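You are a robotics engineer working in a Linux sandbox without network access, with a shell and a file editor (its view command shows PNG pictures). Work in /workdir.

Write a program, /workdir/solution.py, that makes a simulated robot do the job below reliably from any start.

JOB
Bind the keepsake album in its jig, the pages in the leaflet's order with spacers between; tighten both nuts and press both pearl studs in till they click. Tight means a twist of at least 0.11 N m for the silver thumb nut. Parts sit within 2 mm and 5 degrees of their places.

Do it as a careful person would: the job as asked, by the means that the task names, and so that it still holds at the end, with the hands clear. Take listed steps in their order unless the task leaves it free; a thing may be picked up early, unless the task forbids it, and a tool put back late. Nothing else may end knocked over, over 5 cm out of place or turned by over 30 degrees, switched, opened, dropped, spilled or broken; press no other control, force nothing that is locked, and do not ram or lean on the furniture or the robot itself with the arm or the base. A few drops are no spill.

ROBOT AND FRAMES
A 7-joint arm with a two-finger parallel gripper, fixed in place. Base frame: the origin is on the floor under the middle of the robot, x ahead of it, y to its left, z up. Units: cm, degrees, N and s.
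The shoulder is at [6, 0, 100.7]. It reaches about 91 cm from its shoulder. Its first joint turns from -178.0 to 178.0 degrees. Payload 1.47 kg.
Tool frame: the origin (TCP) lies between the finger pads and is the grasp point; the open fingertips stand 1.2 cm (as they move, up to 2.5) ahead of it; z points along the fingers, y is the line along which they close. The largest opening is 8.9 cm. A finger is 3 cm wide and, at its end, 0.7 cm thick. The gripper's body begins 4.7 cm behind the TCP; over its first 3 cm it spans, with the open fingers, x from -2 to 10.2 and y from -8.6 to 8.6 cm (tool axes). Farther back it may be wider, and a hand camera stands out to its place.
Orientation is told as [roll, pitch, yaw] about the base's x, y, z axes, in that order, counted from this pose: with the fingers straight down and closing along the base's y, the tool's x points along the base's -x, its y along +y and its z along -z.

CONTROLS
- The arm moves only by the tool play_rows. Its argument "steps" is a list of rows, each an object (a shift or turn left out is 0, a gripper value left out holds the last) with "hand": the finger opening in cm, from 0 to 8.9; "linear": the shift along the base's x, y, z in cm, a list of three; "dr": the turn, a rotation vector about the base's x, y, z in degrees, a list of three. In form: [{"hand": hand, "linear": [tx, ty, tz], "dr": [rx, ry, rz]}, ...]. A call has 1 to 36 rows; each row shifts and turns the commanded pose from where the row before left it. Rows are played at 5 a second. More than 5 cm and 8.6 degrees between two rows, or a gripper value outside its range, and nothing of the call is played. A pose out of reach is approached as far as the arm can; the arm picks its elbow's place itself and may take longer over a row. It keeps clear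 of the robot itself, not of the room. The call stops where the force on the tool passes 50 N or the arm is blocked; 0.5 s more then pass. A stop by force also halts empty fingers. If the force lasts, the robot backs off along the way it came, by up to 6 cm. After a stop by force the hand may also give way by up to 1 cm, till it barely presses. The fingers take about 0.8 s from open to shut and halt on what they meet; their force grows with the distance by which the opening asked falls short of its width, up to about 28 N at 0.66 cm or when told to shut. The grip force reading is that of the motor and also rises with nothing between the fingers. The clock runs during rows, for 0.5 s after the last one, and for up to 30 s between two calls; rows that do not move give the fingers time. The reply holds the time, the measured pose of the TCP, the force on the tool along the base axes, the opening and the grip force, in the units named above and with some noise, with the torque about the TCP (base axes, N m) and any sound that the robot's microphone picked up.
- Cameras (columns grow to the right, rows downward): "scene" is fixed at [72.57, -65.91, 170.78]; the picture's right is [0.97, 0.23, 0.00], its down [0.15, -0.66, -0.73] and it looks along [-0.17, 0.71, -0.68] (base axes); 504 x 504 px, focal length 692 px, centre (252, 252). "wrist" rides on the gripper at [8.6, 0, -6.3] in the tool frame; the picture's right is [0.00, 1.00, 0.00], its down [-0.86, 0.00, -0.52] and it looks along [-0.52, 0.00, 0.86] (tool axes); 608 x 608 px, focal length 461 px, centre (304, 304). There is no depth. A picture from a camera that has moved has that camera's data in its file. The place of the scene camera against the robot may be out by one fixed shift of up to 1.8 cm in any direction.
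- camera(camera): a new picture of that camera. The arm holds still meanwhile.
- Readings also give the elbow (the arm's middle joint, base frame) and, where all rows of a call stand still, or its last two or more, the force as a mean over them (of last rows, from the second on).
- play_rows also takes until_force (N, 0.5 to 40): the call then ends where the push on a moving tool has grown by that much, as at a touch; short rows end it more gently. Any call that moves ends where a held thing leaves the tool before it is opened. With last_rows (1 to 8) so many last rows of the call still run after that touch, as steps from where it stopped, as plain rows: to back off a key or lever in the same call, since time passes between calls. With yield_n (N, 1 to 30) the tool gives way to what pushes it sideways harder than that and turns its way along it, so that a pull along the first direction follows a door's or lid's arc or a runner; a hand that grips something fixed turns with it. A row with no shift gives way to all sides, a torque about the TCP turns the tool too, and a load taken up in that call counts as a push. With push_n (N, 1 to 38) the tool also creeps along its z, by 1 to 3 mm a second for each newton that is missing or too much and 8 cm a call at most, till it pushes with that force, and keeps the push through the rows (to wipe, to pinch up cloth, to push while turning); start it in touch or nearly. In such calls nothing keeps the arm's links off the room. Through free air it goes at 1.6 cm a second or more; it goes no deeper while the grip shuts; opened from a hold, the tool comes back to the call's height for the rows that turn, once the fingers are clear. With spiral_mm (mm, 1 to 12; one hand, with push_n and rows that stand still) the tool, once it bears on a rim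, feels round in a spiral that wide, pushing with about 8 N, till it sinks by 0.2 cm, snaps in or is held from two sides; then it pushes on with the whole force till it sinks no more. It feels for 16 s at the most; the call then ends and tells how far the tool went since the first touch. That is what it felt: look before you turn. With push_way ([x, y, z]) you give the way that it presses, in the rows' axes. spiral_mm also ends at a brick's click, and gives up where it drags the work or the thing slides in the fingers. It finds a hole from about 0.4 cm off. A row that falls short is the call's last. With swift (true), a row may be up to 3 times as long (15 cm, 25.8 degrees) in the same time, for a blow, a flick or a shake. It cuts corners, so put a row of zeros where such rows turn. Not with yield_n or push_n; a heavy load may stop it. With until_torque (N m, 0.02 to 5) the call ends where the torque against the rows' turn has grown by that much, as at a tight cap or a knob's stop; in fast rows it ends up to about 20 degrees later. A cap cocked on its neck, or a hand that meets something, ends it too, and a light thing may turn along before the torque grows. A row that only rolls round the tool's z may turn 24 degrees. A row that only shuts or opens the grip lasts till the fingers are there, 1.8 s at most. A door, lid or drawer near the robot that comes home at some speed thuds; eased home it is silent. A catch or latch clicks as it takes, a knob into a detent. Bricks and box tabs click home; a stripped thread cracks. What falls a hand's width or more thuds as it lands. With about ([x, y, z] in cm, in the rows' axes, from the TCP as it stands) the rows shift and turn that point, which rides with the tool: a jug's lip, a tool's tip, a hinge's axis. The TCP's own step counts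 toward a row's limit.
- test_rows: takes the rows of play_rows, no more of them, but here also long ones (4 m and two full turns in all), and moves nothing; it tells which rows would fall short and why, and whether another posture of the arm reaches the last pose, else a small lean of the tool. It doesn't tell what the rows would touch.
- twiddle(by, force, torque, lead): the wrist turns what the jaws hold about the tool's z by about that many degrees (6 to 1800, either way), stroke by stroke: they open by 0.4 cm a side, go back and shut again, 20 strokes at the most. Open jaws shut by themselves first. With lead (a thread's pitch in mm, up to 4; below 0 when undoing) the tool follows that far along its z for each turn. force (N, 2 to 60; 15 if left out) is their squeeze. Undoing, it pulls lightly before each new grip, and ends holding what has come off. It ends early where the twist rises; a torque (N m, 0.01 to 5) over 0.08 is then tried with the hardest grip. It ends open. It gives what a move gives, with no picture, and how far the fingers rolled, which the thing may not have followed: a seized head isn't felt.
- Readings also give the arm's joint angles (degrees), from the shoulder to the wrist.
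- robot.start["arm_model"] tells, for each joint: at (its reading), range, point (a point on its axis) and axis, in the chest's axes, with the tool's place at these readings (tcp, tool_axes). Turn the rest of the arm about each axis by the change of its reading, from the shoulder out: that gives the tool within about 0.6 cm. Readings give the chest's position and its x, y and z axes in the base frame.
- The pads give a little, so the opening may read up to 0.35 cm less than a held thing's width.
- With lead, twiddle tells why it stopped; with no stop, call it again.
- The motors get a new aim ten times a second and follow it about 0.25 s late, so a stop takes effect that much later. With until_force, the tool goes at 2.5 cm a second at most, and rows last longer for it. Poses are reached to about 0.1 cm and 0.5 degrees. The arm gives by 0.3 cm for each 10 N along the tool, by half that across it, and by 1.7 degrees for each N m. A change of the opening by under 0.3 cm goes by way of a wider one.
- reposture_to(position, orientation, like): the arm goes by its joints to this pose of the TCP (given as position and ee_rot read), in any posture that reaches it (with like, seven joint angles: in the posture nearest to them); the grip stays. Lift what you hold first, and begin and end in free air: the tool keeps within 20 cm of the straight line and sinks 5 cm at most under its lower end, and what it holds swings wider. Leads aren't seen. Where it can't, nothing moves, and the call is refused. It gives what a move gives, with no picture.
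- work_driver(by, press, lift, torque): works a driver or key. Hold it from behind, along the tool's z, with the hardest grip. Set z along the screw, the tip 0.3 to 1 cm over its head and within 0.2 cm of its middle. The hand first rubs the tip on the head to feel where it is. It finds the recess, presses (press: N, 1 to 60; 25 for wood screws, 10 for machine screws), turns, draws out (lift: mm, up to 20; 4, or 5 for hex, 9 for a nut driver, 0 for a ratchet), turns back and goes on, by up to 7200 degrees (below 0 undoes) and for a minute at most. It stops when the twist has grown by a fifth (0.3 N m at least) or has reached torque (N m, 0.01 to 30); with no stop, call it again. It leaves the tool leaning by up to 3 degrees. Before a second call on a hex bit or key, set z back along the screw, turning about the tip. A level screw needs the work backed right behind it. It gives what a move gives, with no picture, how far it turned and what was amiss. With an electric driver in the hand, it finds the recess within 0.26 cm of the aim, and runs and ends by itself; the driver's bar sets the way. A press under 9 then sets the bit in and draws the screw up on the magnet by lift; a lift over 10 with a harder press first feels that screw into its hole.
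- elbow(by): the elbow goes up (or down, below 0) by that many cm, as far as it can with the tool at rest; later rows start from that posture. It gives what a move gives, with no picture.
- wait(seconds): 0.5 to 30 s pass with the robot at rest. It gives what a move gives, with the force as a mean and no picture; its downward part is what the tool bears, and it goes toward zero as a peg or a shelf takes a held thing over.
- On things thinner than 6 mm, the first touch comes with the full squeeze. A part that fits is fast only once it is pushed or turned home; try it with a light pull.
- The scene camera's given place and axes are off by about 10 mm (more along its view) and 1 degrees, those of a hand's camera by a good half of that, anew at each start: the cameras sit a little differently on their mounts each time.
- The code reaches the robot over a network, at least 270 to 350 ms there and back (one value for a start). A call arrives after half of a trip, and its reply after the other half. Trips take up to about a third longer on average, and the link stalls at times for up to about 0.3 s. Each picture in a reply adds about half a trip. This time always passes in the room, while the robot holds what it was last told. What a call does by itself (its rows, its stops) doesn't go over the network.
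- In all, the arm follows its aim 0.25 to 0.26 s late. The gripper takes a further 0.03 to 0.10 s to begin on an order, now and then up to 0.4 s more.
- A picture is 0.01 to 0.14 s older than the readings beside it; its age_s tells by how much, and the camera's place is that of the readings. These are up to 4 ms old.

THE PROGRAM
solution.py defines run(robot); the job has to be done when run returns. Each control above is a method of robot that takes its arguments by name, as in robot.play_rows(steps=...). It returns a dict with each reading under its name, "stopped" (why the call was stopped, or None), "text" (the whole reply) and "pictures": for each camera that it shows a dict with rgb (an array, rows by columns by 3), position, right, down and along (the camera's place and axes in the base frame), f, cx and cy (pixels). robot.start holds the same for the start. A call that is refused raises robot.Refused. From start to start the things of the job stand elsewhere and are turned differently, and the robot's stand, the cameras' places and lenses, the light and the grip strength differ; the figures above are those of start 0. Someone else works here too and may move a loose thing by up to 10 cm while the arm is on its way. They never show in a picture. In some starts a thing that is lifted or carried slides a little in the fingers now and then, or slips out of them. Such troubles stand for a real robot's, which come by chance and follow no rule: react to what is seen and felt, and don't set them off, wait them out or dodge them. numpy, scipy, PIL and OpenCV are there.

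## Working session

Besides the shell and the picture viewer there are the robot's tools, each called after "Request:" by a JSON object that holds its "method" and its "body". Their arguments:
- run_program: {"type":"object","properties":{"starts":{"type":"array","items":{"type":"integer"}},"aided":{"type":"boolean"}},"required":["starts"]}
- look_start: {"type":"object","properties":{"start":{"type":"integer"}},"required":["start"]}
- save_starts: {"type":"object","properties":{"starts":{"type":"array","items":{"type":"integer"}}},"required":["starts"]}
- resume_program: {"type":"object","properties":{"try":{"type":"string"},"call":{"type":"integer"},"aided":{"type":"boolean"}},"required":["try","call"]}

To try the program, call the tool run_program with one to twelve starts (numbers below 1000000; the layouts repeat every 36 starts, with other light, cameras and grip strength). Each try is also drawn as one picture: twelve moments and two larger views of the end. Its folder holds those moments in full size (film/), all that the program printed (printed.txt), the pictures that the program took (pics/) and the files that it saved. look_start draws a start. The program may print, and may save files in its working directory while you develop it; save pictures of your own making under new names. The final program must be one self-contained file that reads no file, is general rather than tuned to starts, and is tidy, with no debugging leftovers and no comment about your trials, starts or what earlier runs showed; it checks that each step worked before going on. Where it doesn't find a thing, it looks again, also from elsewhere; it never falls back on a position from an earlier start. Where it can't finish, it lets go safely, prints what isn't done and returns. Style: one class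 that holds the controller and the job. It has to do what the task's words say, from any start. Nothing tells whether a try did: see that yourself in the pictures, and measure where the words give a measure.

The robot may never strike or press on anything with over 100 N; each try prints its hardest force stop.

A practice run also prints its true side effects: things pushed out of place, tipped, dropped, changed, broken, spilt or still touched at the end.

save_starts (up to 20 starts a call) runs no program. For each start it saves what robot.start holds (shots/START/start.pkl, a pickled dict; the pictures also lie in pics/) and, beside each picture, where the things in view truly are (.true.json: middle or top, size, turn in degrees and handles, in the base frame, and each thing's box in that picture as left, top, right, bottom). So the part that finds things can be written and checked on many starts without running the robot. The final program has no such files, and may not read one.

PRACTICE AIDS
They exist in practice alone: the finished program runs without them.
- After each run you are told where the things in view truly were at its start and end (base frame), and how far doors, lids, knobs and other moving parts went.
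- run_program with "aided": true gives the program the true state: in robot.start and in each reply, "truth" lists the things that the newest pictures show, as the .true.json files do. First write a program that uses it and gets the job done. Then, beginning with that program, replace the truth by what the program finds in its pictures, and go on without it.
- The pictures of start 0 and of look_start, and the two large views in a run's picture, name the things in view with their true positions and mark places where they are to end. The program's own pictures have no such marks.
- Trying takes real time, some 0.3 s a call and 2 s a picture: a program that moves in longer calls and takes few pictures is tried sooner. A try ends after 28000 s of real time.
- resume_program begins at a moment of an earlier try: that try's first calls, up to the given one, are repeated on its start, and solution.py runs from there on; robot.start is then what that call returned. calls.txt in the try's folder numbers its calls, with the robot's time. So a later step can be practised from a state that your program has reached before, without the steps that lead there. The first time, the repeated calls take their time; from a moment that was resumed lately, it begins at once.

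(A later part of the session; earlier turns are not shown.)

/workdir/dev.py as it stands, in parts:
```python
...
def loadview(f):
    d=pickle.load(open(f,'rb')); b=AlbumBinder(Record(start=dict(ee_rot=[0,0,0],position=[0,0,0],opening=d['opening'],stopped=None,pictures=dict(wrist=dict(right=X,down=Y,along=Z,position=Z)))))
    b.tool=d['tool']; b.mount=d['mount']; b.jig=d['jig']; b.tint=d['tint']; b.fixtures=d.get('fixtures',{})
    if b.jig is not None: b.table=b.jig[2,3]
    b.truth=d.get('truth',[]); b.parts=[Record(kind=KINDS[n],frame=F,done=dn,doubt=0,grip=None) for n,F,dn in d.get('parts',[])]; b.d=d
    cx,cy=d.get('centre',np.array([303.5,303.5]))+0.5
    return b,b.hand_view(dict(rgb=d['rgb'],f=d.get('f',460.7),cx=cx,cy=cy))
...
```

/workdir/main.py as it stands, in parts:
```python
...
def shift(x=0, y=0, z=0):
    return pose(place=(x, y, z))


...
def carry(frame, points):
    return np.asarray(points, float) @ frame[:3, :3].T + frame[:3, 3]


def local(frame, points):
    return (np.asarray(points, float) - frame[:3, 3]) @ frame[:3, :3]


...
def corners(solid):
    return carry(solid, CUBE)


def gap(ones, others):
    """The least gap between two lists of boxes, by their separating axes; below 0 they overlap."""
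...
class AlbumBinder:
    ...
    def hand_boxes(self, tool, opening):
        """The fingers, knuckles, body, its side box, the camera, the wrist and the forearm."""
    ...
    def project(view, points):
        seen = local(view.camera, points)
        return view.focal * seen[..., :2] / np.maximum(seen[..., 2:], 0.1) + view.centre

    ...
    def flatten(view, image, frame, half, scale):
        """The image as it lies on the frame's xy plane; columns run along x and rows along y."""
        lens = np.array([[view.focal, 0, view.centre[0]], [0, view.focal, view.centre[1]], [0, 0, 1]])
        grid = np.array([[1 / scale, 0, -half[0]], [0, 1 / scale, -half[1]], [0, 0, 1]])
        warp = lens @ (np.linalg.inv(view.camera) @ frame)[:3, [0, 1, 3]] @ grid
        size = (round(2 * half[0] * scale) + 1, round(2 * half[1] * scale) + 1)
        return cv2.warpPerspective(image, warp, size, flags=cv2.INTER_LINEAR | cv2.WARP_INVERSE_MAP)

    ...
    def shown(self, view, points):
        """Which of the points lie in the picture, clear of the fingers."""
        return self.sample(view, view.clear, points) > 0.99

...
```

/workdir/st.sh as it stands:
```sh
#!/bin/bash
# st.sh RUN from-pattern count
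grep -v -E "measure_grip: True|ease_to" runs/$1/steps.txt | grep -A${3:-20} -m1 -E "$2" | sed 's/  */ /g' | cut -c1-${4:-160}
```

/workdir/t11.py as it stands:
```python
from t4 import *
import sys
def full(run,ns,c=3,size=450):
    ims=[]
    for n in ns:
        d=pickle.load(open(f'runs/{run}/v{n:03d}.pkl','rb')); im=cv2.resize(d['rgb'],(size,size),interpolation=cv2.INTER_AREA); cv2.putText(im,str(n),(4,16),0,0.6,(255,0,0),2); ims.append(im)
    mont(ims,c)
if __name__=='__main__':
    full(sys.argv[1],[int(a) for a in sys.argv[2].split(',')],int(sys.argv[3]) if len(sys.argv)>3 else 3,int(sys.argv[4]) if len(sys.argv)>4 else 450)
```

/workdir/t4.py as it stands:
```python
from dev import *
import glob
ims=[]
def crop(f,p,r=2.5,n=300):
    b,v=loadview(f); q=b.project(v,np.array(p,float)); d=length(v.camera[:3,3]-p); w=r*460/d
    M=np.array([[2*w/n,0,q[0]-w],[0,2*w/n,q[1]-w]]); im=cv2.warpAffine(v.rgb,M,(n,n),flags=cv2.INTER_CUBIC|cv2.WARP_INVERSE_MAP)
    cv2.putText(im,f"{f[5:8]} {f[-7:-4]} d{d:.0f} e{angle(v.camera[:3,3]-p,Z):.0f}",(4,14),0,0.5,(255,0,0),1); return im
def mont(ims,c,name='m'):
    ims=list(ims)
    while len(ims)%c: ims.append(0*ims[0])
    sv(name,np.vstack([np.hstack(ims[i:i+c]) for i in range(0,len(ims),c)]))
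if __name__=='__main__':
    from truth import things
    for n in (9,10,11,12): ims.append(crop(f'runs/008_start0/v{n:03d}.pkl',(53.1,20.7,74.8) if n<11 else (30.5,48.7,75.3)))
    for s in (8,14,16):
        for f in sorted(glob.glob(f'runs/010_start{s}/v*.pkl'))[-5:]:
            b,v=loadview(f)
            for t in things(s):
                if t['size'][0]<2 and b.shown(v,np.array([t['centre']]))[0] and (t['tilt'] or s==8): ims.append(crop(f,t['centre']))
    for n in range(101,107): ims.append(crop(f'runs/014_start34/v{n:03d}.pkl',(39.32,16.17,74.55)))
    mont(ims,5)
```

```bash
cd /workdir; grep -c press_down runs/03[79]_*/steps.txt | grep -v ":0"; ./st.sh 040_start192 "DROP pearl stud 7" 30 150; grep -iE "force|stop" runs/040_start176/log.txt | grep -v "by that much\|grown" | grep play | awk '{print}' | grep -iE "50 N|passed|blocked" | cut -c1-200 | head; cat runs/040_start176/printed.txt | tail -5 | cut -c1-300
```

```text
2088 DROP pearl stud 7/17 [ 0.49 -10.88 4.22] yaw 50.7 tilt [-21.9 -92.2]
2094 v144 put_down: [ 1.77 -12.22 6.11] lean 19 yaw -105
2102 v146 examine: True pearl stud [ -1.39 -11.67 0.57] yaw -14.5 tilt [-27.3 168.8]
2102 v146 pick: None pearl stud [ -1.39 -11.67 0.57] yaw -14.5 tilt [-27.3 168.8]
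2141 v147 grip_at: True pearl stud [ -1.39 -11.67 0.57] yaw -14.5 tilt [-27.3 168.8] lean 56 yaw -249 d0.44 o1.43 [-1.18 -0.02 2.26] pitch -115.2 roll
2141 v148 measure_grip: False [-1.18 -0.02 2.26] pitch -115.2 roll -0.1 (array([0.61, 0.57, 0.5 , 0.48]), np.float64(0.0))
2159 v148 go_home: [ 39. -15. -5. 117. -1. 78. -101.]
2173 v148 put_down: [-1.67 -8.88 7.97] lean 21 yaw -75
2188 v150 examine: True pearl stud [-0.2 -9.41 0.77] yaw -79.8 tilt [ 72.8 -126.6]
2188 v150 pick: None pearl stud [-0.2 -9.41 0.77] yaw -79.8 tilt [ 72.8 -126.6]
2216 v151 grip_at: True pearl stud [-0.2 -9.41 0.77] yaw -79.8 tilt [ 72.8 -126.6] lean 0 yaw -160 d0.44 o1.48 [0.01 0.11 2.24] pitch -145.8 roll 0.3
2233 v152 put_down: [-0.66 -9.45 7.97] lean 21 yaw -75
2242 v154 examine: True pearl stud [ 0.06 -9.88 0.76] yaw -22.9 tilt [ 7. -121.4]
2242 v154 pick: None pearl stud [ 0.06 -9.88 0.76] yaw -22.9 tilt [ 7. -121.4]
2274 v155 grip_at: True pearl stud [ 0.06 -9.88 0.76] yaw -22.9 tilt [ 7. -121.4] lean 56 yaw -74 d0.44 o1.48 [-1.01 0.05 2.32] pitch -65.9 roll 0.1
2290 v156 put_down: [-1.54 -9.14 7.88] lean 21 yaw -75
2304 v158 examine: True pearl stud [-0.33 -9.67 0.26] yaw 45.1 tilt [-0. -0.]
2364 v159 grip_at: True pearl stud [-0.33 -9.67 0.26] yaw 45.1 tilt [-0. -0.] lean 10 yaw -90 d0.32 o1.6 [1.12 0.05 2.47] pitch -10.1 roll -0.0
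2367 v160 measure_grip: False [1.12 0.05 2.47] pitch -10.1 roll -0.0 (array([0. , 1. , 0.45]), np.float64(0.0))
2382 v160 put_down: [ 0.5 -10.51 8.44] lean 10 yaw -75
2382 v160 insert: False pearl stud mouth [-3.92 -0.74 4.94] foot None
2392 v162 view_album: [-0.02 0.15 4.91] yaw -0.1 tilt [-3.8 -0.2]
2399 v164 examine: True pearl stud [ -0.03 -10.13 0.75] yaw 45.1 tilt [-0. -0.]
2440 v165 grip_at: True pearl stud [ -0.03 -10.13 0.75] yaw 45.1 tilt [-0. -0.] lean 10 yaw -90 d0.32 o1.44 [1.02 0.04 2.39] pitch -9.7 roll 0.1
2465.7 HEARD snap
2466 v168 insert: True pearl stud mouth [-3.92 -0.75 4.96] foot [-3.88 -0.78 4.61]
2477 v170 view_album: [-0.01 0.15 4.86] yaw -0.2 tilt [-3.7 -0.1]
2477 v170 pick: None pearl stud [-1.69 0.8 5.67] yaw -66.8 tilt [122.5 -86.1]
2477 v170 pick: None pearl stud [-1.69 0.8 5.67] yaw -66.8 tilt [122.5 -86.1]
2484 v171 lose: pearl stud was [-1.69 0.8 5.67] now []
2507 v174 examine: True pearl stud [-1.66 0.83 5.64] yaw -67.5 tilt [119.4 -90.7]
The album is bound.
t 2860.6 {'pink page': 2, 'yellow page': 2, 'spacer': 2, 'blue page': 2, 'front cover': 2, 'pearl stud': 2}
```

```bash
cd /workdir; grep -v -E "measure_grip: True|ease_to" runs/040_start192/steps.txt | grep -B14 -m1 "DROP pearl stud 11" | sed 's/  */ /g' | cut -c1-150;  ./st.sh 040_start192 "2507 v174" 14 150; grep play runs/040_start176/log.txt | sed -E 's/.*\] ([a-zA-Z][^[]*) F \[.*/\1/;t;d' | sed 's/[0-9.]\+/N/g' | sort | uniq -c | sort -rn | head; grep -iE "stop" runs/040_start176/calls.txt | grep -iv "grown" | cut -c1-200 | head -8
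```

```text
1848 v126 lose: pearl stud was [-4.41 0.42 5.51] now [[-1.6, 0.8, 5.8], [-4.3, 0.4, 5.7], [4.9, 2.8, 5.7]]
1848 v126 pick: None pearl stud [-1.64 0.78 5.75] yaw -66.9 tilt [124.1 -83.5]
1864 v128 examine: True pearl stud [-4.48 0.43 5.43] yaw 45.1 tilt [-0. 0.]
1864 v128 pick: None pearl stud [-1.64 0.78 5.75] yaw -66.9 tilt [124.1 -83.5]
1864 v128 pick: None pearl stud [-1.64 0.78 5.75] yaw -66.9 tilt [124.1 -83.5]
1875 v129 lose: pearl stud was [-1.64 0.78 5.75] now [[-4.5, 0.4, 5.4], [4.9, 2.8, 5.7], [-1.5, 0.9, 5.7]]
1892 v130 go_home: [ 37. -15. -4. 117. -1. 78. -101.]
1903 v132 lose: pearl stud was [4.88 2.76 5.67] now [[-4.5, 0.4, 5.4], [-1.5, 0.9, 5.7]]
1903 v132 examine: False pearl stud [4.88 2.76 5.67] yaw 45.1 tilt [0. 0.]
1903 v132 pick: None pearl stud [-4.48 0.43 5.43] yaw 45.1 tilt [-0. 0.]
1935 v134 examine: True pearl stud [-1.69 0.8 5.67] yaw -66.8 tilt [122.5 -86.1]
1935 v134 pick: None pearl stud [-4.48 0.43 5.43] yaw 45.1 tilt [-0. 0.]
1984 v135 grip_at: True pearl stud [-4.48 0.43 5.43] yaw 45.1 tilt [-0. 0.] lean 0 yaw -165 d0.44 o1.62 [ 0.87 -0.06 2.3 ] pitch -0.3 roll -0.3
1984 v136 measure_grip: False [ 0.87 -0.06 2.3 ] pitch -0.3 roll -0.3 (array([0.67, 1. , 0.53, 0.69]), np.float64(0.0))
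1989 DROP pearl stud 11/11 [-0.15 -9.93 3.92] yaw 105.1 tilt [-0. -0.3]
2507 v174 examine: True pearl stud [-1.66 0.83 5.64] yaw -67.5 tilt [119.4 -90.7]
2507 v174 pick: None pearl stud [-1.66 0.83 5.64] yaw -67.5 tilt [119.4 -90.7]
2507 v174 pick: None pearl stud [-1.66 0.83 5.64] yaw -67.5 tilt [119.4 -90.7]
2521 v175 lose: pearl stud was [-1.66 0.83 5.64] now []
2541 v178 examine: True pearl stud [-1.67 0.82 5.66] yaw -95.3 tilt [ 63.5 -134.9]
2541 v178 pick: None pearl stud [-1.67 0.82 5.66] yaw -95.3 tilt [ 63.5 -134.9]
2541 v178 pick: None pearl stud [-1.67 0.82 5.66] yaw -95.3 tilt [ 63.5 -134.9]
2555 v179 lose: pearl stud was [-1.67 0.82 5.66] now []
2584 v183 lose: pearl stud was [-2.01 2.75 5.66] now []
2584 v183 examine: False pearl stud [-2.01 2.75 5.66] yaw 45.1 tilt [0. 0.]
2604 v186 examine: True pearl stud [-1.67 0.8 5.62] yaw -95.4 tilt [ 61.3 -136.2]
2604 v186 pick: None pearl stud [-1.67 0.8 5.62] yaw -95.4 tilt [ 61.3 -136.2]
2604 v186 pick: None pearl stud [-1.67 0.8 5.62] yaw -95.4 tilt [ 61.3 -136.2]
2617 v187 lose: pearl stud was [-1.67 0.8 5.62] now []
2638 v190 examine: True pearl stud [-1.66 0.82 5.68] yaw -67.5 tilt [116.7 -93.7]
     29 stopped in row N: the force on the tool 
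```

```bash
cd /workdir; grep -v -E "measure_grip: True" runs/040_start192/steps.txt | grep -B36 -m1 "1848 v126 lose" | sed 's/  */ /g' | cut -c1-150; grep -n "stopped in row" runs/040_start176/log.txt | awk '{print}' | sed 's/  */ /g' | cut -c1-170 | awk -F'F \\[' '{split($2,a,","); if (a[1]^2+a[2]^2+(a[3]+0)^2>150) print}' | head
```

```text
1489 v88 grip_at: True pearl stud [-20.14 -18.31 0.75] yaw 45.1 tilt [ 0. -0.] lean 0 yaw -165 d0.32 o1.45 [ 0.07 -0.03 2.51] pitch -0.0 roll -0.4
1492 v88 follow: FAILED path 10 stopped in row 12: the held thing left the tool; the commanded pose is now the measured one [ 81. 15. -50. 129. 17. 43
1494 v88 insert: False pearl stud mouth [-3.94 -0.77 4.93] foot None
1506 v90 view_album: [-0.05 0.11 4.9 ] yaw -0.0 tilt [-3.9 0.1]
1522 v92 examine: True pearl stud [-24.32 -17.05 0.75] yaw 45.1 tilt [-0. 0.]
1564 v93 grip_at: True pearl stud [-24.32 -17.05 0.75] yaw 45.1 tilt [-0. 0.] lean 10 yaw -165 d0.38 o1.47 [1.19 0.07 2.3 ] pitch -10.1 roll -0.0
1579 v94 ease_to: stopped at [0.03 0. 0.5 ] F [0.2, 0.8, 0.3] stopped in row 3: the force on the tool 
1588 v96 ease_to: stopped at [0.03 0.03 0.36] F [-0.1, -0.2, 0.0] stopped in row 2: the force on the tool 
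1598 v98 ease_to: stopped at [-0.09 0.05 0.21] F [-0.3, 0.0, -0.6] stopped in row 3: the force on the tool 
1607 v100 ease_to: stopped at [-0.01 0.05 0.02] F [0.3, -0.1, 0.7] stopped in row 4: the force on the tool 
1617 v102 ease_to: stopped at [-0.07 0.04 0.18] F [-0.2, -0.1, -0.6] stopped in row 3: the force on the tool 
1633 v105 ease_to: stopped at [0.1 0.12 0.26] F [0.2, 0.5, 0.2] stopped in row 3: the force on the tool 
1644 v107 ease_to: stopped at [-0.16 0.11 -0.23] F [0.6, 0.6, -0.1] stopped in row 5: the force on the tool 
1644 v107 insert: True pearl stud mouth [-3.95 -0.78 4.97] foot [-4.1 -0.67 4.74]
1655 v107 ease_to: stopped at [0.06 0.19 0.4 ] F [-0.3, -0.1, 0.6] stopped in row 6: the force on the tool 
1670 v109 view_album: [-0.02 0.16 4.87] yaw -0.0 tilt [-3.8 0. ]
1683 v111 examine: True pearl stud [-4.43 0.36 5.54] yaw -29.5 tilt [ -7.7 -27.2]
1683 v111 pick: None pearl stud [-4.43 0.36 5.54] yaw -29.5 tilt [ -7.7 -27.2]
1683 v111 pick: None pearl stud [-4.43 0.36 5.54] yaw -29.5 tilt [ -7.7 -27.2]
1700 v112 lose: pearl stud was [-4.43 0.36 5.54] now [[-4.0, -0.7, 1.5], [-1.5, 0.9, 5.7], [-4.4, 0.4, 5.7], [4.9, 2.8, 5.7]]
1721 v113 go_home: [ 40. -15. -6. 117. -2. 78. -101.]
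1737 v115 lose: pearl stud was [-3.99 -0.75 1.5 ] now [[-1.5, 0.9, 5.7], [-4.4, 0.4, 5.7], [4.9, 2.8, 5.7]]
1737 v115 examine: False pearl stud [-3.99 -0.75 1.5 ] yaw 74.7 tilt [-0.7 -0.2]
1746 v117 examine: True pearl stud [-1.67 0.81 5.64] yaw -67.3 tilt [125.4 -82.1]
1746 v117 pick: None pearl stud [-1.67 0.81 5.64] yaw -67.3 tilt [125.4 -82.1]
1766 v119 examine: True pearl stud [-4.41 0.42 5.51] yaw -12.3 tilt [ -6.4 -21.5]
1766 v119 pick: None pearl stud [-1.67 0.81 5.64] yaw -67.3 tilt [125.4 -82.1]
1766 v119 pick: None pearl stud [-1.67 0.81 5.64] yaw -67.3 tilt [125.4 -82.1]
1781 v120 lose: pearl stud was [-1.67 0.81 5.64] now [[-4.4, 0.4, 5.5], [4.9, 2.8, 5.7], [-1.5, 0.9, 5.7]]
1799 v121 go_home: [ 37. -15. -3. 117. -1. 78. -101.]
1814 v123 lose: pearl stud was [4.88 2.76 5.67] now [[-4.4, 0.4, 5.5], [-1.5, 0.9, 5.7]]
1814 v123 examine: False pearl stud [4.88 2.76 5.67] yaw 45.1 tilt [0. 0.]
1814 v123 pick: None pearl stud [-4.41 0.42 5.51] yaw -12.3 tilt [ -6.4 -21.5]
1828 v125 examine: True pearl stud [-1.64 0.78 5.75] yaw -66.9 tilt [124.1 -83.5]
1828 v125 pick: None pearl stud [-4.41 0.42 5.51] yaw -12.3 tilt [ -6.4 -21.5]
1828 v125 pick: None pearl stud [-4.41 0.42 5.51] yaw -12.3 tilt [ -6.4 -21.5]
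1848 v126 lose: pearl stud was [-4.41 0.42 5.51] now [[-1.6, 0.8, 5.8], [-4.3, 0.4, 5.7], [4.9, 2.8, 5.7]]
```

```bash
cd /workdir; for f in runs/0[23]*/log.txt runs/040*/log.txt; do awk -v f=$(dirname $f | cut -c6-) '/grip_at: True/{k=$5" "$6; t=$1} /held thing left/ && /play/ {gsub(/  */," "); print f, k, "dt", $1-t, substr($0,1,34)}' $f; done; ls -d runs/0[23]* runs/040* | wc -l; grep -n -iE "force stop|hardest" -r runs/040_start176/*.txt | head -3; grep -n "stopped" runs/040_start176/calls.txt | head -3; tail -2 runs/040_start176/calls.txt | cut -c1-300
```

```text
033_start1 spacer [-15.33 dt 44 151 play [ 0.1 -16.09 3.1 ] lag [-
034_start18  dt 116 116 play [34.83 5.27 4.74] lag [0.
034_start35  dt 121 121 play [32.17 5.5 4.3 ] lag [0.2
035_start10 purple page dt 24 558 play [-0.04 0.09 7.91] lag [-0
035_start2 purple page dt 71 594 play [ -0.63 -12.31 2.78] lag 
035_start2 purple page dt 5 666 play [-0.36 -0.9 9.52] lag [0.
035_start28 purple page dt 100 633 play [ -0.51 -12.03 2.72] lag 
035_start28 purple page dt 121 654 play [ -0.54 -12.02 2.73] lag 
035_start28 purple page dt 142 675 play [ -0.61 -12.08 2.73] lag 
035_start28 purple page dt 201 734 play [ -0.87 -11.96 2.77] lag 
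035_start28 purple page dt 226 759 play [ -1.1 -12.05 2.81] lag [
035_start28 purple page dt 269 802 play [ -1.14 -12.12 2.76] lag 
035_start28 purple page dt 293 826 play [ -1.15 -12. 2.75] lag [ 
035_start28 purple page dt 319 852 play [ -1.62 -11.86 2.85] lag 
036_start12 purple page dt 38 108 play [ -2.18 -11.92 5.27] lag 
036_start12 purple page dt 74 144 play [ -3.7 -11.37 2.76] lag [
036_start12 purple page dt 106 176 play [ -3.77 -12.09 4.99] lag 
036_start12 purple page dt 138 208 play [ -4.21 -11.69 10.63] lag
036_start12 purple page dt 188 258 play [ 0.79 -11.67 13.14] lag 
036_start12 purple page dt 231 301 play [ 0.26 -11.27 4.37] lag [
036_start7 purple page dt 39 108 play [ 15.79 -11.84 12.94] lag
036_start7 purple page dt 155 224 play [37.83 -8.06 8.46] lag [-
036_start7 purple page dt 304 373 play [ 14.52 -11.98 12.5 ] lag
036_start9 purple page dt 35 116 play [42.05 -7.81 2.73] lag [0
036_start9 purple page dt 59 140 play [42.38 -7.72 2.71] lag [0
036_start9 purple page dt 93 174 play [42.65 -8.12 13.3 ] lag [
036_start9 purple page dt 129 210 play [41.78 -7.84 13.3 ] lag [
036_start9 purple page dt 170 251 play [43.82 -7.93 2.69] lag [0
037_start110 spacer [-16.29 dt 44 525 play [ 18.18 -14.19 3.71] lag 
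037_start110 spacer [-16.29 dt 46 527 play [ 18.1 -14.22 3.82] lag [
037_start110 purple page dt 46 574 play [ 18.28 -14.27 4.17] lag 
037_start114 purple page dt 44 556 play [-18.77 4.58 3.97] lag [0
039_start161 front cover dt 3 670 play [25.29 8.39 11.89] lag [-
039_start166 front cover dt 4 615 play [30.41 1.17 11.91] lag [ 
039_start166 thumb nut dt 4 976 play [ 1.86 -1.38 9.79] lag [ 
039_start168 spacer [-16.47 dt 50 256 play [20.69 3.91 4.66] lag [-0
040_start173 green page dt 65 506 play [10.25 -3.67 2.37] lag [0
040_start173 green page dt 173 614 play [10.19 -3.82 2.36] lag [0
040_start173 green page dt 236 677 play [ 9.76 -3.95 2.74] lag [0
040_start173 green page dt 330 771 play [12.3 -3.55 2.43] lag [0.
040_start173 green page dt 7 877 play [-0.77 -2.4 9.34] lag [-0
040_start192 pearl stud dt 3 1492 play [-3.97 -0.81 9.43] lag [
89
runs/040_start176/log.txt:554:1448 twiddle [-3.49  2.25  8.5 ] stops so far: 1, the hardest at 50 N | fingers rolled: 1110.0 | strokes: 7
runs/040_start176/log.txt:555:1517 twiddle [-3.57  2.14  8.42] stops so far: 1, the hardest at 50 N | fingers rolled: 1080.0 | strokes: 7
runs/040_start176/log.txt:556:1555 twiddle [-3.49  2.17  8.46] stops so far: 1, the hardest at 50 N | fingers rolled: 212.0 | strokes: 4 | stopped: the twist at the wrist rose to the torque asked for
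1032 2858.8 s play_rows
1033 2860.6 s reposture_to
```

```bash
cd /workdir; grep -n "stopped in row" runs/040_start176/log.txt | grep -v "ease_to" | sed 's/  */ /g' | cut -c1-170 | head -40 | awk '{print}' > /tmp/a; grep -n -E "follow: FAILED|DROP" runs/040_start176/log.txt | sed 's/  */ /g' | cut -c1-200; grep -n "stops so far" runs/040_start176/log.txt | cut -c1-120 | awk '!s[$10 $11 $9]++' | head -3; cat /tmp/a | cut -c1-150 | head -30
```

```text
54:166 DROP pink page 11/14 [ 5.01 -3.17 6.93] yaw -0.5 tilt [0. 0.1]
131:404 v34 follow: FAILED path 5 stopped in row 3: the force on the tool passed its limit at 50 N (the readings are from after the stop); the commanded pose is now the measured one [-36. 41. 11. 68. 
212:577 DROP yellow page 10/11 [ 0.03 -0.09 10.56] yaw -0.2 tilt [-0.1 -0.1]
284:811 DROP spacer 9/9 [-0.04 2.06 7.88] yaw -0.1 tilt [-0.2 0. ]
319:884 DROP spacer 3/9 [-13.87 -2.05 5.81] yaw 5.5 tilt [-0.1 0.3]
376:1007 DROP blue page 5/9 [ 7.39 -4.27 6.31] yaw -1.0 tilt [0.2 0.3]
476:1220 DROP front cover 6/18 [ 0.61 -8.74 6.64] yaw -83.2 tilt [ 0. -0.1]
513:1300 v97 follow: FAILED path 14 None [ 23. -25. 16. 175. -47. 1. 62.]
686:2044 DROP pearl stud 3/15 [-24.23 10.08 8.19] yaw 45.0 tilt [-0. -0.]
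713:2134 DROP pearl stud 6/6 [-0.24 -9.93 3.97] yaw 89.8 tilt [-0.1 0.1]
554:1448 twiddle [-3.49  2.25  8.5 ] stops so far: 1, the hardest at 50 N | fingers rolled: 1110.0 | strokes: 7
555:1517 twiddle [-3.57  2.14  8.42] stops so far: 1, the hardest at 50 N | fingers rolled: 1080.0 | strokes: 7
559:1558 v104 tighten: True [-3.56  1.95 12.45] joints allow a turn about the tool's z of: [130.0, -230.0] | stops so fa
66:201 play [ 2.91 -4.11 3.68] lag [-0.2 -0.1 -0.1] stopped in row 7: the force on the tool F [0.4, 0.4, 0.6] o 6.41 [ 14 13 8 141 49 16 22]
130:404 play [ 48.5 -16.51 21.42] lag [-0.3 -0.3 -0.2] stopped in row 3: the force on the tool F [0.0, 0.7, -0.1] o 8.89 [-36 41 11 68 25 64 -83]
131:404 v34 follow: FAILED path 5 stopped in row 3: the force on the tool passed its limit at 50 N (the readings are from after the stop); the command
172:505 play [-0.03 2.09 8.15] lag [ 0.2 -0.5 -0. ] stopped in row 6: the force on the tool F [-1.1, 0.8, 0.8] o 1.44 [ 43 18 -16 121 8 43 -113]
180:517 play [-0.01 2.1 8.15] lag [ 0.2 -0.2 0.3] stopped in row 6: the force on the tool F [-0.6, 0.0, 0.6] o 1.44 [ 42 18 -15 121 8 42 -114]
188:529 play [0.18 2.15 8.25] lag [-0.1 -0.2 0.3] stopped in row 5: the force on the tool F [0.5, 0.5, 0.7] o 1.44 [ 41 18 -14 120 7 43 -113]
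269:781 play [1.24 0.27 7.16] lag [ 0.2 -0.2 -0. ] stopped in row 6: the force on the tool F [-0.3, -0.1, 0.3] o 5.16 [ 26 18 -2 121 10 44 -120]
304:855 play [0.2 0.35 6.61] lag [-0.4 0. -0. ] stopped in row 6: the force on the tool F [-1.4, 0.0, 0.4] o 5.19 [ 21 17 6 124 -3 40 -106]
535:1358 play [-3.15 1.9 8.44] lag [-0.3 -0.2 0. ] stopped in row 3: the force on the tool F [-0.1, -0.2, 0.7] o 1.79 [ 63 18 -33 124 14 42 -25]
541:1367 play [-3.47 1.89 8.3 ] lag [0.4 0.3 0. ] stopped in row 5: the force on the tool F [-0.7, 0.6, -0.7] o 1.79 [ 63 18 -33 124 14 42 -24]
588:1649 play [4. 1.73 8.79] lag [-0. -0.1 0.1] stopped in row 4: the force on the tool F [-0.1, 0.0, 0.8] o 1.74 [ 19 24 6 108 -6 57 -15]
594:1659 play [3.65 1.79 8.38] lag [-0. 0.1 -0.4] stopped in row 6: the force on the tool F [0.1, 1.3, -0.5] o 1.74 [ 20 24 6 109 -6 56 -14]
647:1963 play [-3.62 -0.64 8.16] lag [ 0.3 0.5 -0.3] stopped in row 4: the force on the tool F [-0.4, -0.6, -0.4] o 1.46 [ 55 11 -24 132 9 36 -20]
654:1973 play [-3.93 -0.72 7.89] lag [-0.2 -0.2 0.5] stopped in row 6: the force on the tool F [0.0, 1.0, 0.0] o 1.46 [ 55 11 -24 132 9 36 -19]
665:1999 play [-25.82 16.97 8.62] lag [ 1. -4.6 -3.6] stopped in row 4: the force on the tool F [-1.4, -0.1, 0.6] o 3.22 [ 64 38 -10 88 4 51 -3]
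666:2001 play [-25.87 16.85 7.71] lag [ 0.8 -2.3 -1.5] stopped in row 7: the force on the tool F [0.1, -0.9, -0.1] o 2.96 [62 40 -9 87 5 52 -6]
813:2401 play [ 1.53 -10.81 2.64] lag [-0.1 0. -0.1] stopped in row 7: the force on the tool F [0.2, -0.6, 1.1] o 2.71 [ 24 30 -31 130 67 78 -162]
846:2474 play [ 4.31 -0.64 7.72] lag [-0.1 0.4 -0.8] stopped in row 5: the force on the tool F [-0.4, -0.8, 0.0] o 1.49 [ 23 17 -1 121 -1 44 -21]
852:2484 play [ 3.84 -0.74 7.67] lag [-0. -0.5 0.6] stopped in row 4: the force on the tool F [0.1, -1.0, 0.7] o 1.49 [ 23 17 -1 122 -1 44 -21]
858:2494 play [ 3.92 -0.78 7.68] lag [ 0.1 0.3 -0.1] stopped in row 4: the force on the tool F [0.2, 0.1, -0.3] o 1.49 [ 23 17 -1 122 -1 44 -21]
864:2503 play [ 3.77 -0.9 7.66] lag [ 0.2 -0. 0.3] stopped in row 5: the force on the tool F [-0.7, -0.3, 0.8] o 1.49 [ 23 16 0 122 -1 44 -21]
870:2513 play [ 3.81 -0.68 7.72] lag [-0.2 -0.2 -0.3] stopped in row 4: the force on the tool F [0.9, -0.2, 0.6] o 1.49 [ 23 17 0 122 -2 44 -20]
944:2713 play [ 4.25 -0.34 8.68] lag [ 0.1 -0.1 0.1] stopped in row 3: the force on the tool F [0.8, -0.7, 0.6] o 1.47 [ 19 15 3 122 -1 43 -21]
950:2723 play [3.86 0.05 8.72] lag [ 0.3 -0.3 0.2] stopped in row 3: the force on the tool F [-0.1, -0.3, 1.2] o 1.47 [ 20 16 3 122 -2 43 -21]
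956:2732 play [3.94 0.11 8.73] lag [-0.1 0. -0.1] stopped in row 3: the force on the tool F [0.5, 0.6, -1.0] o 1.47 [ 19 16 3 121 -1 43 -21]
962:2741 play [ 3.94 -0.03 8.74] lag [-0.6 -0.2 0.5] stopped in row 3: the force on the tool F [0.0, 0.5, 0.8] o 1.47 [ 20 16 3 122 -2 43 -20]
968:2750 play [3.77 0.12 8.71] lag [ 0.3 -0.3 0.3] stopped in row 3: the force on the tool F [-0.6, -0.3, 0.3] o 1.47 [ 20 16 3 122 -2 42 -20]
977:2768 play [ 3.15 -0.4 8.45] lag [-0.3 -0.1 0.1] stopped in row 4: the force on the tool F [-0.1, 0.0, 0.1] o 1.47 [ 11 14 14 125 -12 40 -101]
983:2778 play [ 2.94 -0.77 8.07] lag [ 0.4 0.4 -0.6] stopped in row 6: the force on the tool F [-1.0, 0.1, 0.6] o 1.47 [ 11 14 14 126 -12 39 -101]
990:2791 play [ 3.92 -1.05 9.04] lag [-0.4 0.3 0. ] stopped in row 6: the force on the tool F [-0.6, 0.5, 1.3] o 0.03 [ 16 14 6 125 -2 42 -20]
```

```bash
cd /workdir; sed -n '122,136p' runs/040_start176/log.txt | sed 's/  */ /g' | cut -c1-230; sed -n '660,668p' runs/040_start176/log.txt | sed 's/  */ /g' | cut -c1-200; grep -n "stops so far: 2" runs/040_start176/log.txt | head -1 | cut -c1-100; python t11.py 040_start176 34,35 2 500
```

```text
378 v33 examine: True pink page [ 48.14 -11.88 0.17] yaw 179.9 tilt [ 0.6 -0.5]
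378 v33 pick: None pink page [ 48.14 -11.88 0.17] yaw 179.9 tilt [ 0.6 -0.5]
378 v33 pick: None pink page [ 48.14 -11.88 0.17] yaw 179.9 tilt [ 0.6 -0.5]
378 v33 swivel: False [ 48.14 -11.88 0.17] yaw 179.9 tilt [ 0.6 -0.5] lean 31 yaw -135
378 v33 hook: False [ 48.14 -11.88 0.17] yaw 179.9 tilt [ 0.6 -0.5] lean 31 yaw -135
393 play [ 48.5 -16.61 23.08] lag [0.29 0.19 0.05] [ 0. -0.1 0. ] F [0.2, 0.1, -0.5] o 8.89 [-36 40 11 66 25 66 -82]
393 v34 lose: pink page was [ 48.14 -11.88 0.17] now [[48.2, -11.9, 0.1]]
393 v34 pick: None pink page [ 48.17 -11.93 0.1 ] yaw 179.9 tilt [ 2. -0.6]
404 play [ 48.5 -16.51 21.42] lag [-0.3 -0.3 -0.2] stopped in row 3: the force on the tool F [0.0, 0.7, -0.1] o 8.89 [-36 41 11 68 25 64 -83]
404 v34 follow: FAILED path 5 stopped in row 3: the force on the tool passed its limit at 50 N (the readings are from after the stop); the commanded pose is now the measured one [-36. 41. 11. 68. 25. 64. -83.]
408 play [ 26.02 -26.89 21.98] lag [-0.1 0.05 -0.03] [0.3 0.2 0.2] F [-0.7, 0.0, -0.7] o 8.89 [ -44 -8 10 131 39 56 -101]
411 v34 go_home: [ 36. -14. -3. 117. -1. 78. -102.]
417 play [ 48.34 -16.85 13.21] lag [-0.13 -0.07 -0.24] [ 0. -0.3 -0.1] F [-0.1, -0.1, 0.0] o 8.89 [ -12 47 -26 73 56 66 -100]
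417 v35 examine: True pink page [ 48.17 -11.89 0.18] yaw 179.8 tilt [ 0.2 -0.5]
425 play [ 46.34 -12.02 8.41] lag [-0.02 -0.14 0.04] [ 0.1 0.1 -0.2] F [-0.2, -0.6, 0.1] o 6.41 [ 2 54 -29 67 23 59 -161]
1982 play [ 5.06 -5.73 13.57] lag [0. 0. 0.] [0. 0. 0.] F [0.4, -0.2, -0.4] o 8.85 [ 57 -10 -39 151 42 12 -68]
1986 play [-1.19 -7.35 13.12] lag [-0.03 -0.19 0.17] [ 0.1 -0.2 0.1] F [0.2, 0.0, 0.2] o 8.85 [ 63 -16 -46 153 36 26 -90]
1989 play [-1.18 -7.3 13.12] lag [-0. -0.01 -0. ] [0. 0. 0.] F [0.6, -0.6, -0.4] o 8.85 [ 40 -11 -23 151 47 30 -98]
1989 v124 view_album: [-0.04 0.15 5.04] yaw -0.8 tilt [ 0.1 -0.2]
1996 play [-25.6 16.71 9.24] lag [0. 0. 0.] [ 0.3 -1.3 -0.7] F [-5.7, -6.5, 6.4] o 2.72 [62 39 -9 85 6 55 -8]
1999 play [-25.82 16.97 8.62] lag [ 1. -4.6 -3.6] stopped in row 4: the force on the tool F [-1.4, -0.1, 0.6] o 3.22 [ 64 38 -10 88 4 51 -3]
2001 play [-25.87 16.85 7.71] lag [ 0.8 -2.3 -1.5] stopped in row 7: the force on the tool F [0.1, -0.9, -0.1] o 2.96 [62 40 -9 87 5 52 -6]
2001 v125 ease_to: stopped at [-0.26 0.09 4.62] F [0.1, -0.9, -0.1] stopped in row 7: the force on the tool 
2003 play [-25.9 16.85 7.73] lag [ 0.01 -0.03 0.06] [ 0.1 0.5 -0.1] F [0.1, 1.4, 0.9] o 2.96 [62 40 -9 87 6 52 -6]
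```

View /workdir/v/m.png

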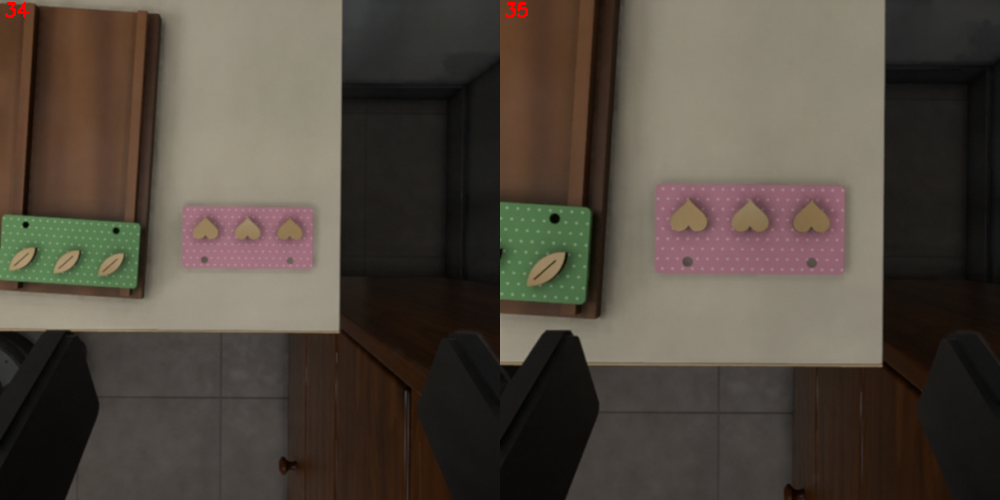

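```bash
cd /workdir; ./st.sh 040_start176 "1989 v124" 14 170;  grep survey runs/040_start176/steps.txt | cut -c1-700; grep -B8 "1989 v124" runs/040_start176/steps.txt | sed 's/  */ /g' | cut -c1-150; python t11.py 040_start176 12,125,126,127 4 400
```

```text
1989 v124 view_album: [-0.04 0.15 5.04] yaw -0.8 tilt [ 0.1 -0.2]
2006 v125 grip_at: False pearl stud [-25.6 16.75 0.75] yaw 45.0 tilt [-0. -0.] lean 0 yaw -120 d0.38 o2.96 
2006 v125 pick: False pearl stud [-25.6 16.75 0.75] yaw 45.0 tilt [-0. -0.]
2016 v127 examine: True pearl stud [-25.59 16.77 0.75] yaw 45.0 tilt [-0. -0.]
2042 v128 grip_at: True pearl stud [-25.59 16.77 0.75] yaw 45.0 tilt [-0. -0.] lean 0 yaw -150 d0.38 o1.49 [0.04 0.09 2.32] pitch -0.1 roll -0.0
2044 DROP pearl stud 3/15 [-24.23 10.08 8.19] yaw 45.0 tilt [-0. -0.]
2050 v128 insert: False pearl stud mouth [ 3.85 -0.8 5.05] foot None
2058 v130 view_album: [-0.03 0.16 5.06] yaw -0.9 tilt [ 0.6 -0.2]
2077 v131 go_home: [ 36. -14. -3. 117. -1. 78. -102.]
2083 v132 examine: True pearl stud [-24.4 10.12 0.23] yaw 45.0 tilt [-0. -0.]
2122 v133 grip_at: True pearl stud [-24.4 10.12 0.23] yaw 45.0 tilt [-0. -0.] lean 0 yaw -150 d0.32 o1.54 [0.02 0.17 2.41] pitch 0.1 roll -0.1
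2129 v134 measure_grip: False [0.02 0.17 2.41] pitch 0.1 roll -0.1 (array([0.29, 0.18]), np.float64(-0.0))
2134 DROP pearl stud 6/6 [-0.24 -9.93 3.97] yaw 89.8 tilt [-0.1 0.1]
2139 v134 put_down: [ -0.39 -10.03 6.37] lean 0 yaw -105
2139 v134 insert: False pearl stud mouth [ 3.86 -0.81 5.07] foot None
92 v14 survey: spacer[-19.4   1.1   1.8] spacer[-19.9   5.1   2.1] spacer[-18.9  -2.8   1.9] spacer[-18.4  -6.8   2. ] spacer[-17.3 -14.7   2. ] spacer[-17.9 -10.8   2. ] nut[ -8.5 -10.4   0.9] nut[-25.5  16.6   0.9] stud[-8.2  5.1  0.9] nut[-24.3  20.4   0.9] front[  1.4 -11.6   0.3] yellow[21.3  4.   1.5] blue[20.9 -4.3  1.7] pink[34.5 -5.1  1.8] green[ 34.  -13.3   1.8] purple[ 20.4 -12.5   1.7] ['table', 'jig', 'posts', 'leaflet', 'spacer rest', 'page rest']
1904 v116 view_album: [-0.05 0.23 5.11] yaw -1.5 tilt [ 0.5 -0.3]
1916 v118 examine: True pearl stud [-8.46 5.56 0.75] yaw 45.0 tilt [ 0. -0.]
1946 v119 grip_at: True pearl stud [-8.46 5.56 0.75] yaw 45.0 tilt [ 0. -0.] lean 0 yaw 90 d0.38 o1.46 [-0.07 0. 2.34] pitch 0.2 roll 0.2
1952 v120 measure_grip: True [ 0.02 -0.03 2.32] pitch 2.3 roll -0.0 (array([1., 1., 1., 1.]), np.float64(0.0))
1963 v120 ease_to: stopped at [-0.03 0.05 0.01] F [-0.4, -0.6, -0.4] stopped in row 4: the force on the tool 
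1973.2 HEARD snap
1973 v122 ease_to: stopped at [ 0.03 -0.04 -0.27] F [0.0, 1.0, 0.0] stopped in row 6: the force on the tool 
1973 v122 insert: True pearl stud mouth [-3.98 -0.57 5.08] foot [-3.95 -0.61 4.81]
1989 v124 view_album: [-0.04 0.15 5.04] yaw -0.8 tilt [ 0.1 -0.2]
```

View /workdir/v/m.png

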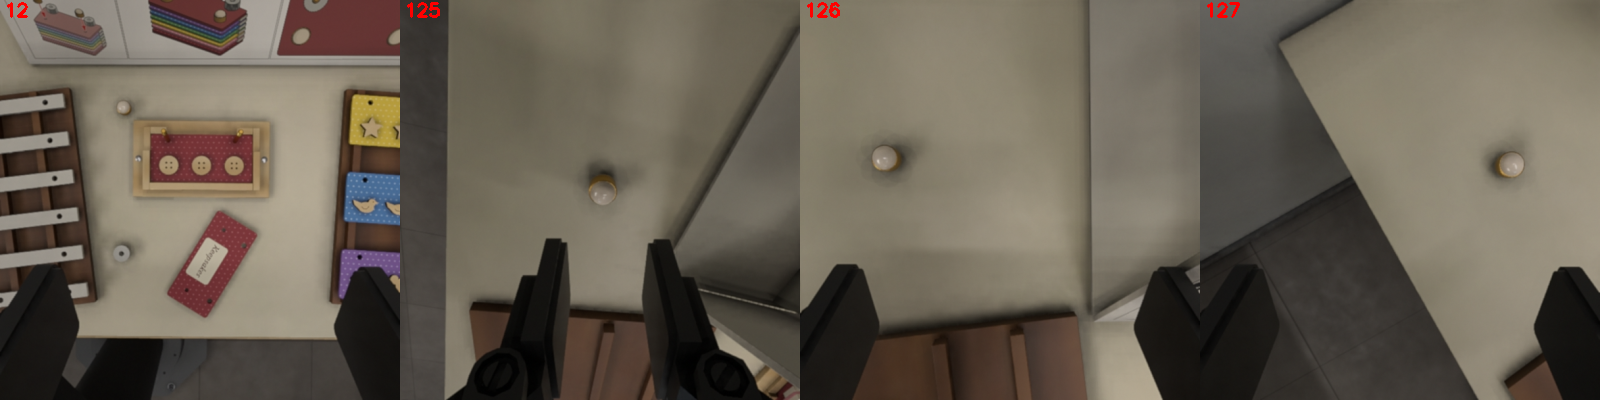

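```bash
cd /workdir; cat > t32.py <<'E'
from t4 import *
from dev import *
run=sys.argv[1]; ims=[]
for n in sys.argv[2].split(','):
    b,v=loadview(f'runs/{run}/v{int(n):03d}.pkl'); im=v.rgb.astype(np.uint8).copy()
    for s in b.fixtures.get('leaflet',[]):
        C=corners(s)
        for i in range(8):
            for j in range(i):
                if bin(i^j).count('1')==1:
                    P=np.linspace(C[i],C[j],200); P=P[local(v.camera,P)[:,2]>2]
                    for p in b.project(v,P): cv2.circle(im,tuple(int(a) for a in p),1,(255,0,0),-1)
        print(n,local(b.jig,C).round(1).tolist()); print('gaps',[round(gap([h],[s]),1) for h in b.hand_boxes(v.tool,b.d['opening'])])
    print([(t['name'],local(b.jig,t['centre']),t['yaw'],t.get('size')) for t in b.truth if 'leaf' in t['name'] or 'instr' in t['name']])
    ims.append(im)
mont(ims,3)
E
python t32.py 040_start176 11,125,126
```

```text
11 [[-18.9, 26.2, -9.8], [-18.9, 9.7, 0.0], [-19.1, 41.9, 16.4], [-19.0, 25.4, 26.3], [23.3, 26.5, -9.7], [23.3, 10.0, 0.1], [23.1, 42.2, 16.5], [23.2, 25.7, 26.4]]
gaps [np.float64(12.0), np.float64(12.0), np.float64(13.5), np.float64(13.5), np.float64(15.5), np.float64(15.5), np.float64(17.0), np.float64(18.8), np.float64(23.3), np.float64(12.9), np.float64(24.9), np.float64(33.2)]
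[]
125 [[-18.9, 26.2, -9.8], [-18.9, 9.7, 0.0], [-19.1, 41.9, 16.4], [-19.0, 25.4, 26.3], [23.3, 26.5, -9.7], [23.3, 10.0, 0.1], [23.1, 42.2, 16.5], [23.2, 25.7, 26.4]]
gaps [np.float64(7.6), np.float64(4.3), np.float64(7.6), np.float64(3.5), np.float64(7.6), np.float64(2.1), np.float64(1.3), np.float64(2.0), np.float64(6.0), np.float64(5.2), np.float64(4.0), np.float64(12.7)]
[]
126 [[-18.9, 26.2, -9.8], [-18.9, 9.7, 0.0], [-19.1, 41.9, 16.4], [-19.0, 25.4, 26.3], [23.3, 26.5, -9.7], [23.3, 10.0, 0.1], [23.1, 42.2, 16.5], [23.2, 25.7, 26.4]]
gaps [np.float64(4.2), np.float64(2.2), np.float64(4.2), np.float64(3.7), np.float64(5.7), np.float64(5.7), np.float64(7.1), np.float64(8.9), np.float64(13.5), np.float64(2.6), np.float64(15.0), np.float64(17.7)]
[]
```

View /workdir/v/m.png

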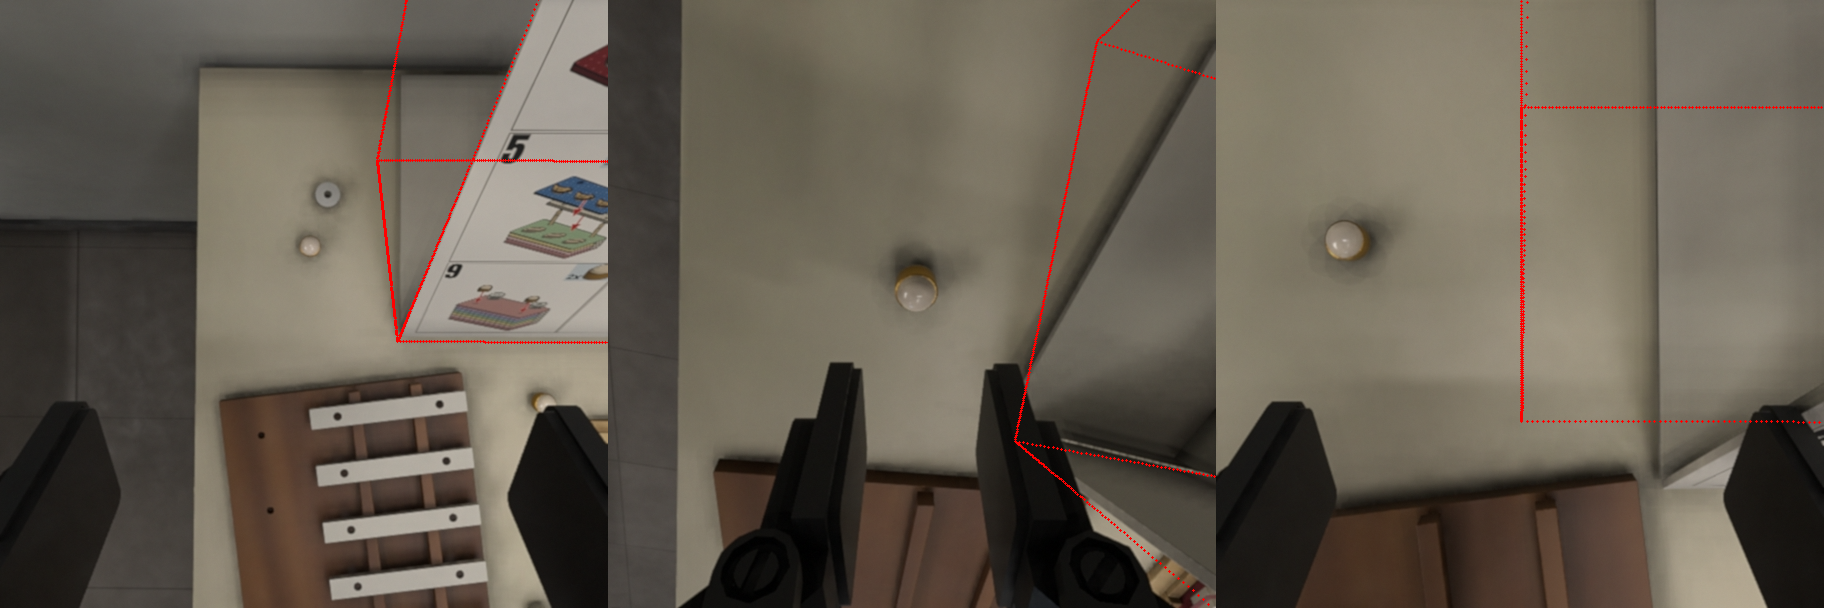

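```bash
cd /workdir; grep -o "^[0-9]* .*stops so far: [0-9]" runs/040_start176/log.txt | awk '{print $1,$2,$NF}' | tr '\n' ';'; grep HEARD runs/040_start176/steps.txt | tr '\n' ';'; echo; python - <<'E'
from dev import *
from t4 import *
ims=[]
for n in range(10,165):
    b,v=loadview(f'runs/040_start176/v{n:03d}.pkl')
    P=carry(b.jig,[(-18.9,9.7,0)]); p=b.project(v,P)[0]
    if (abs(p-304)<270).all() and local(v.camera,P)[0,2]>3 and b.shown(v,P)[0]:
        im=cv2.resize(b.flatten(v,v.rgb,b.jig@shift(-17,9),(9,9),10)[::-1],(160,160)).astype(np.uint8).copy(); cv2.putText(im,str(n),(4,16),0,0.6,(255,0,0),2); ims.append(im)
mont(ims[:40],10)
E
```

```text
1448 twiddle 1;1517 twiddle 1;1555 twiddle 1;1558 v104 1;1735 twiddle 1;1803 twiddle 1;1837 twiddle 1;1840 v114 1;1865 twiddle 1;1869 v114 1;1892 twiddle 1;1896 v114 1;1973.2 HEARD snap;2794.8 HEARD snap;
```

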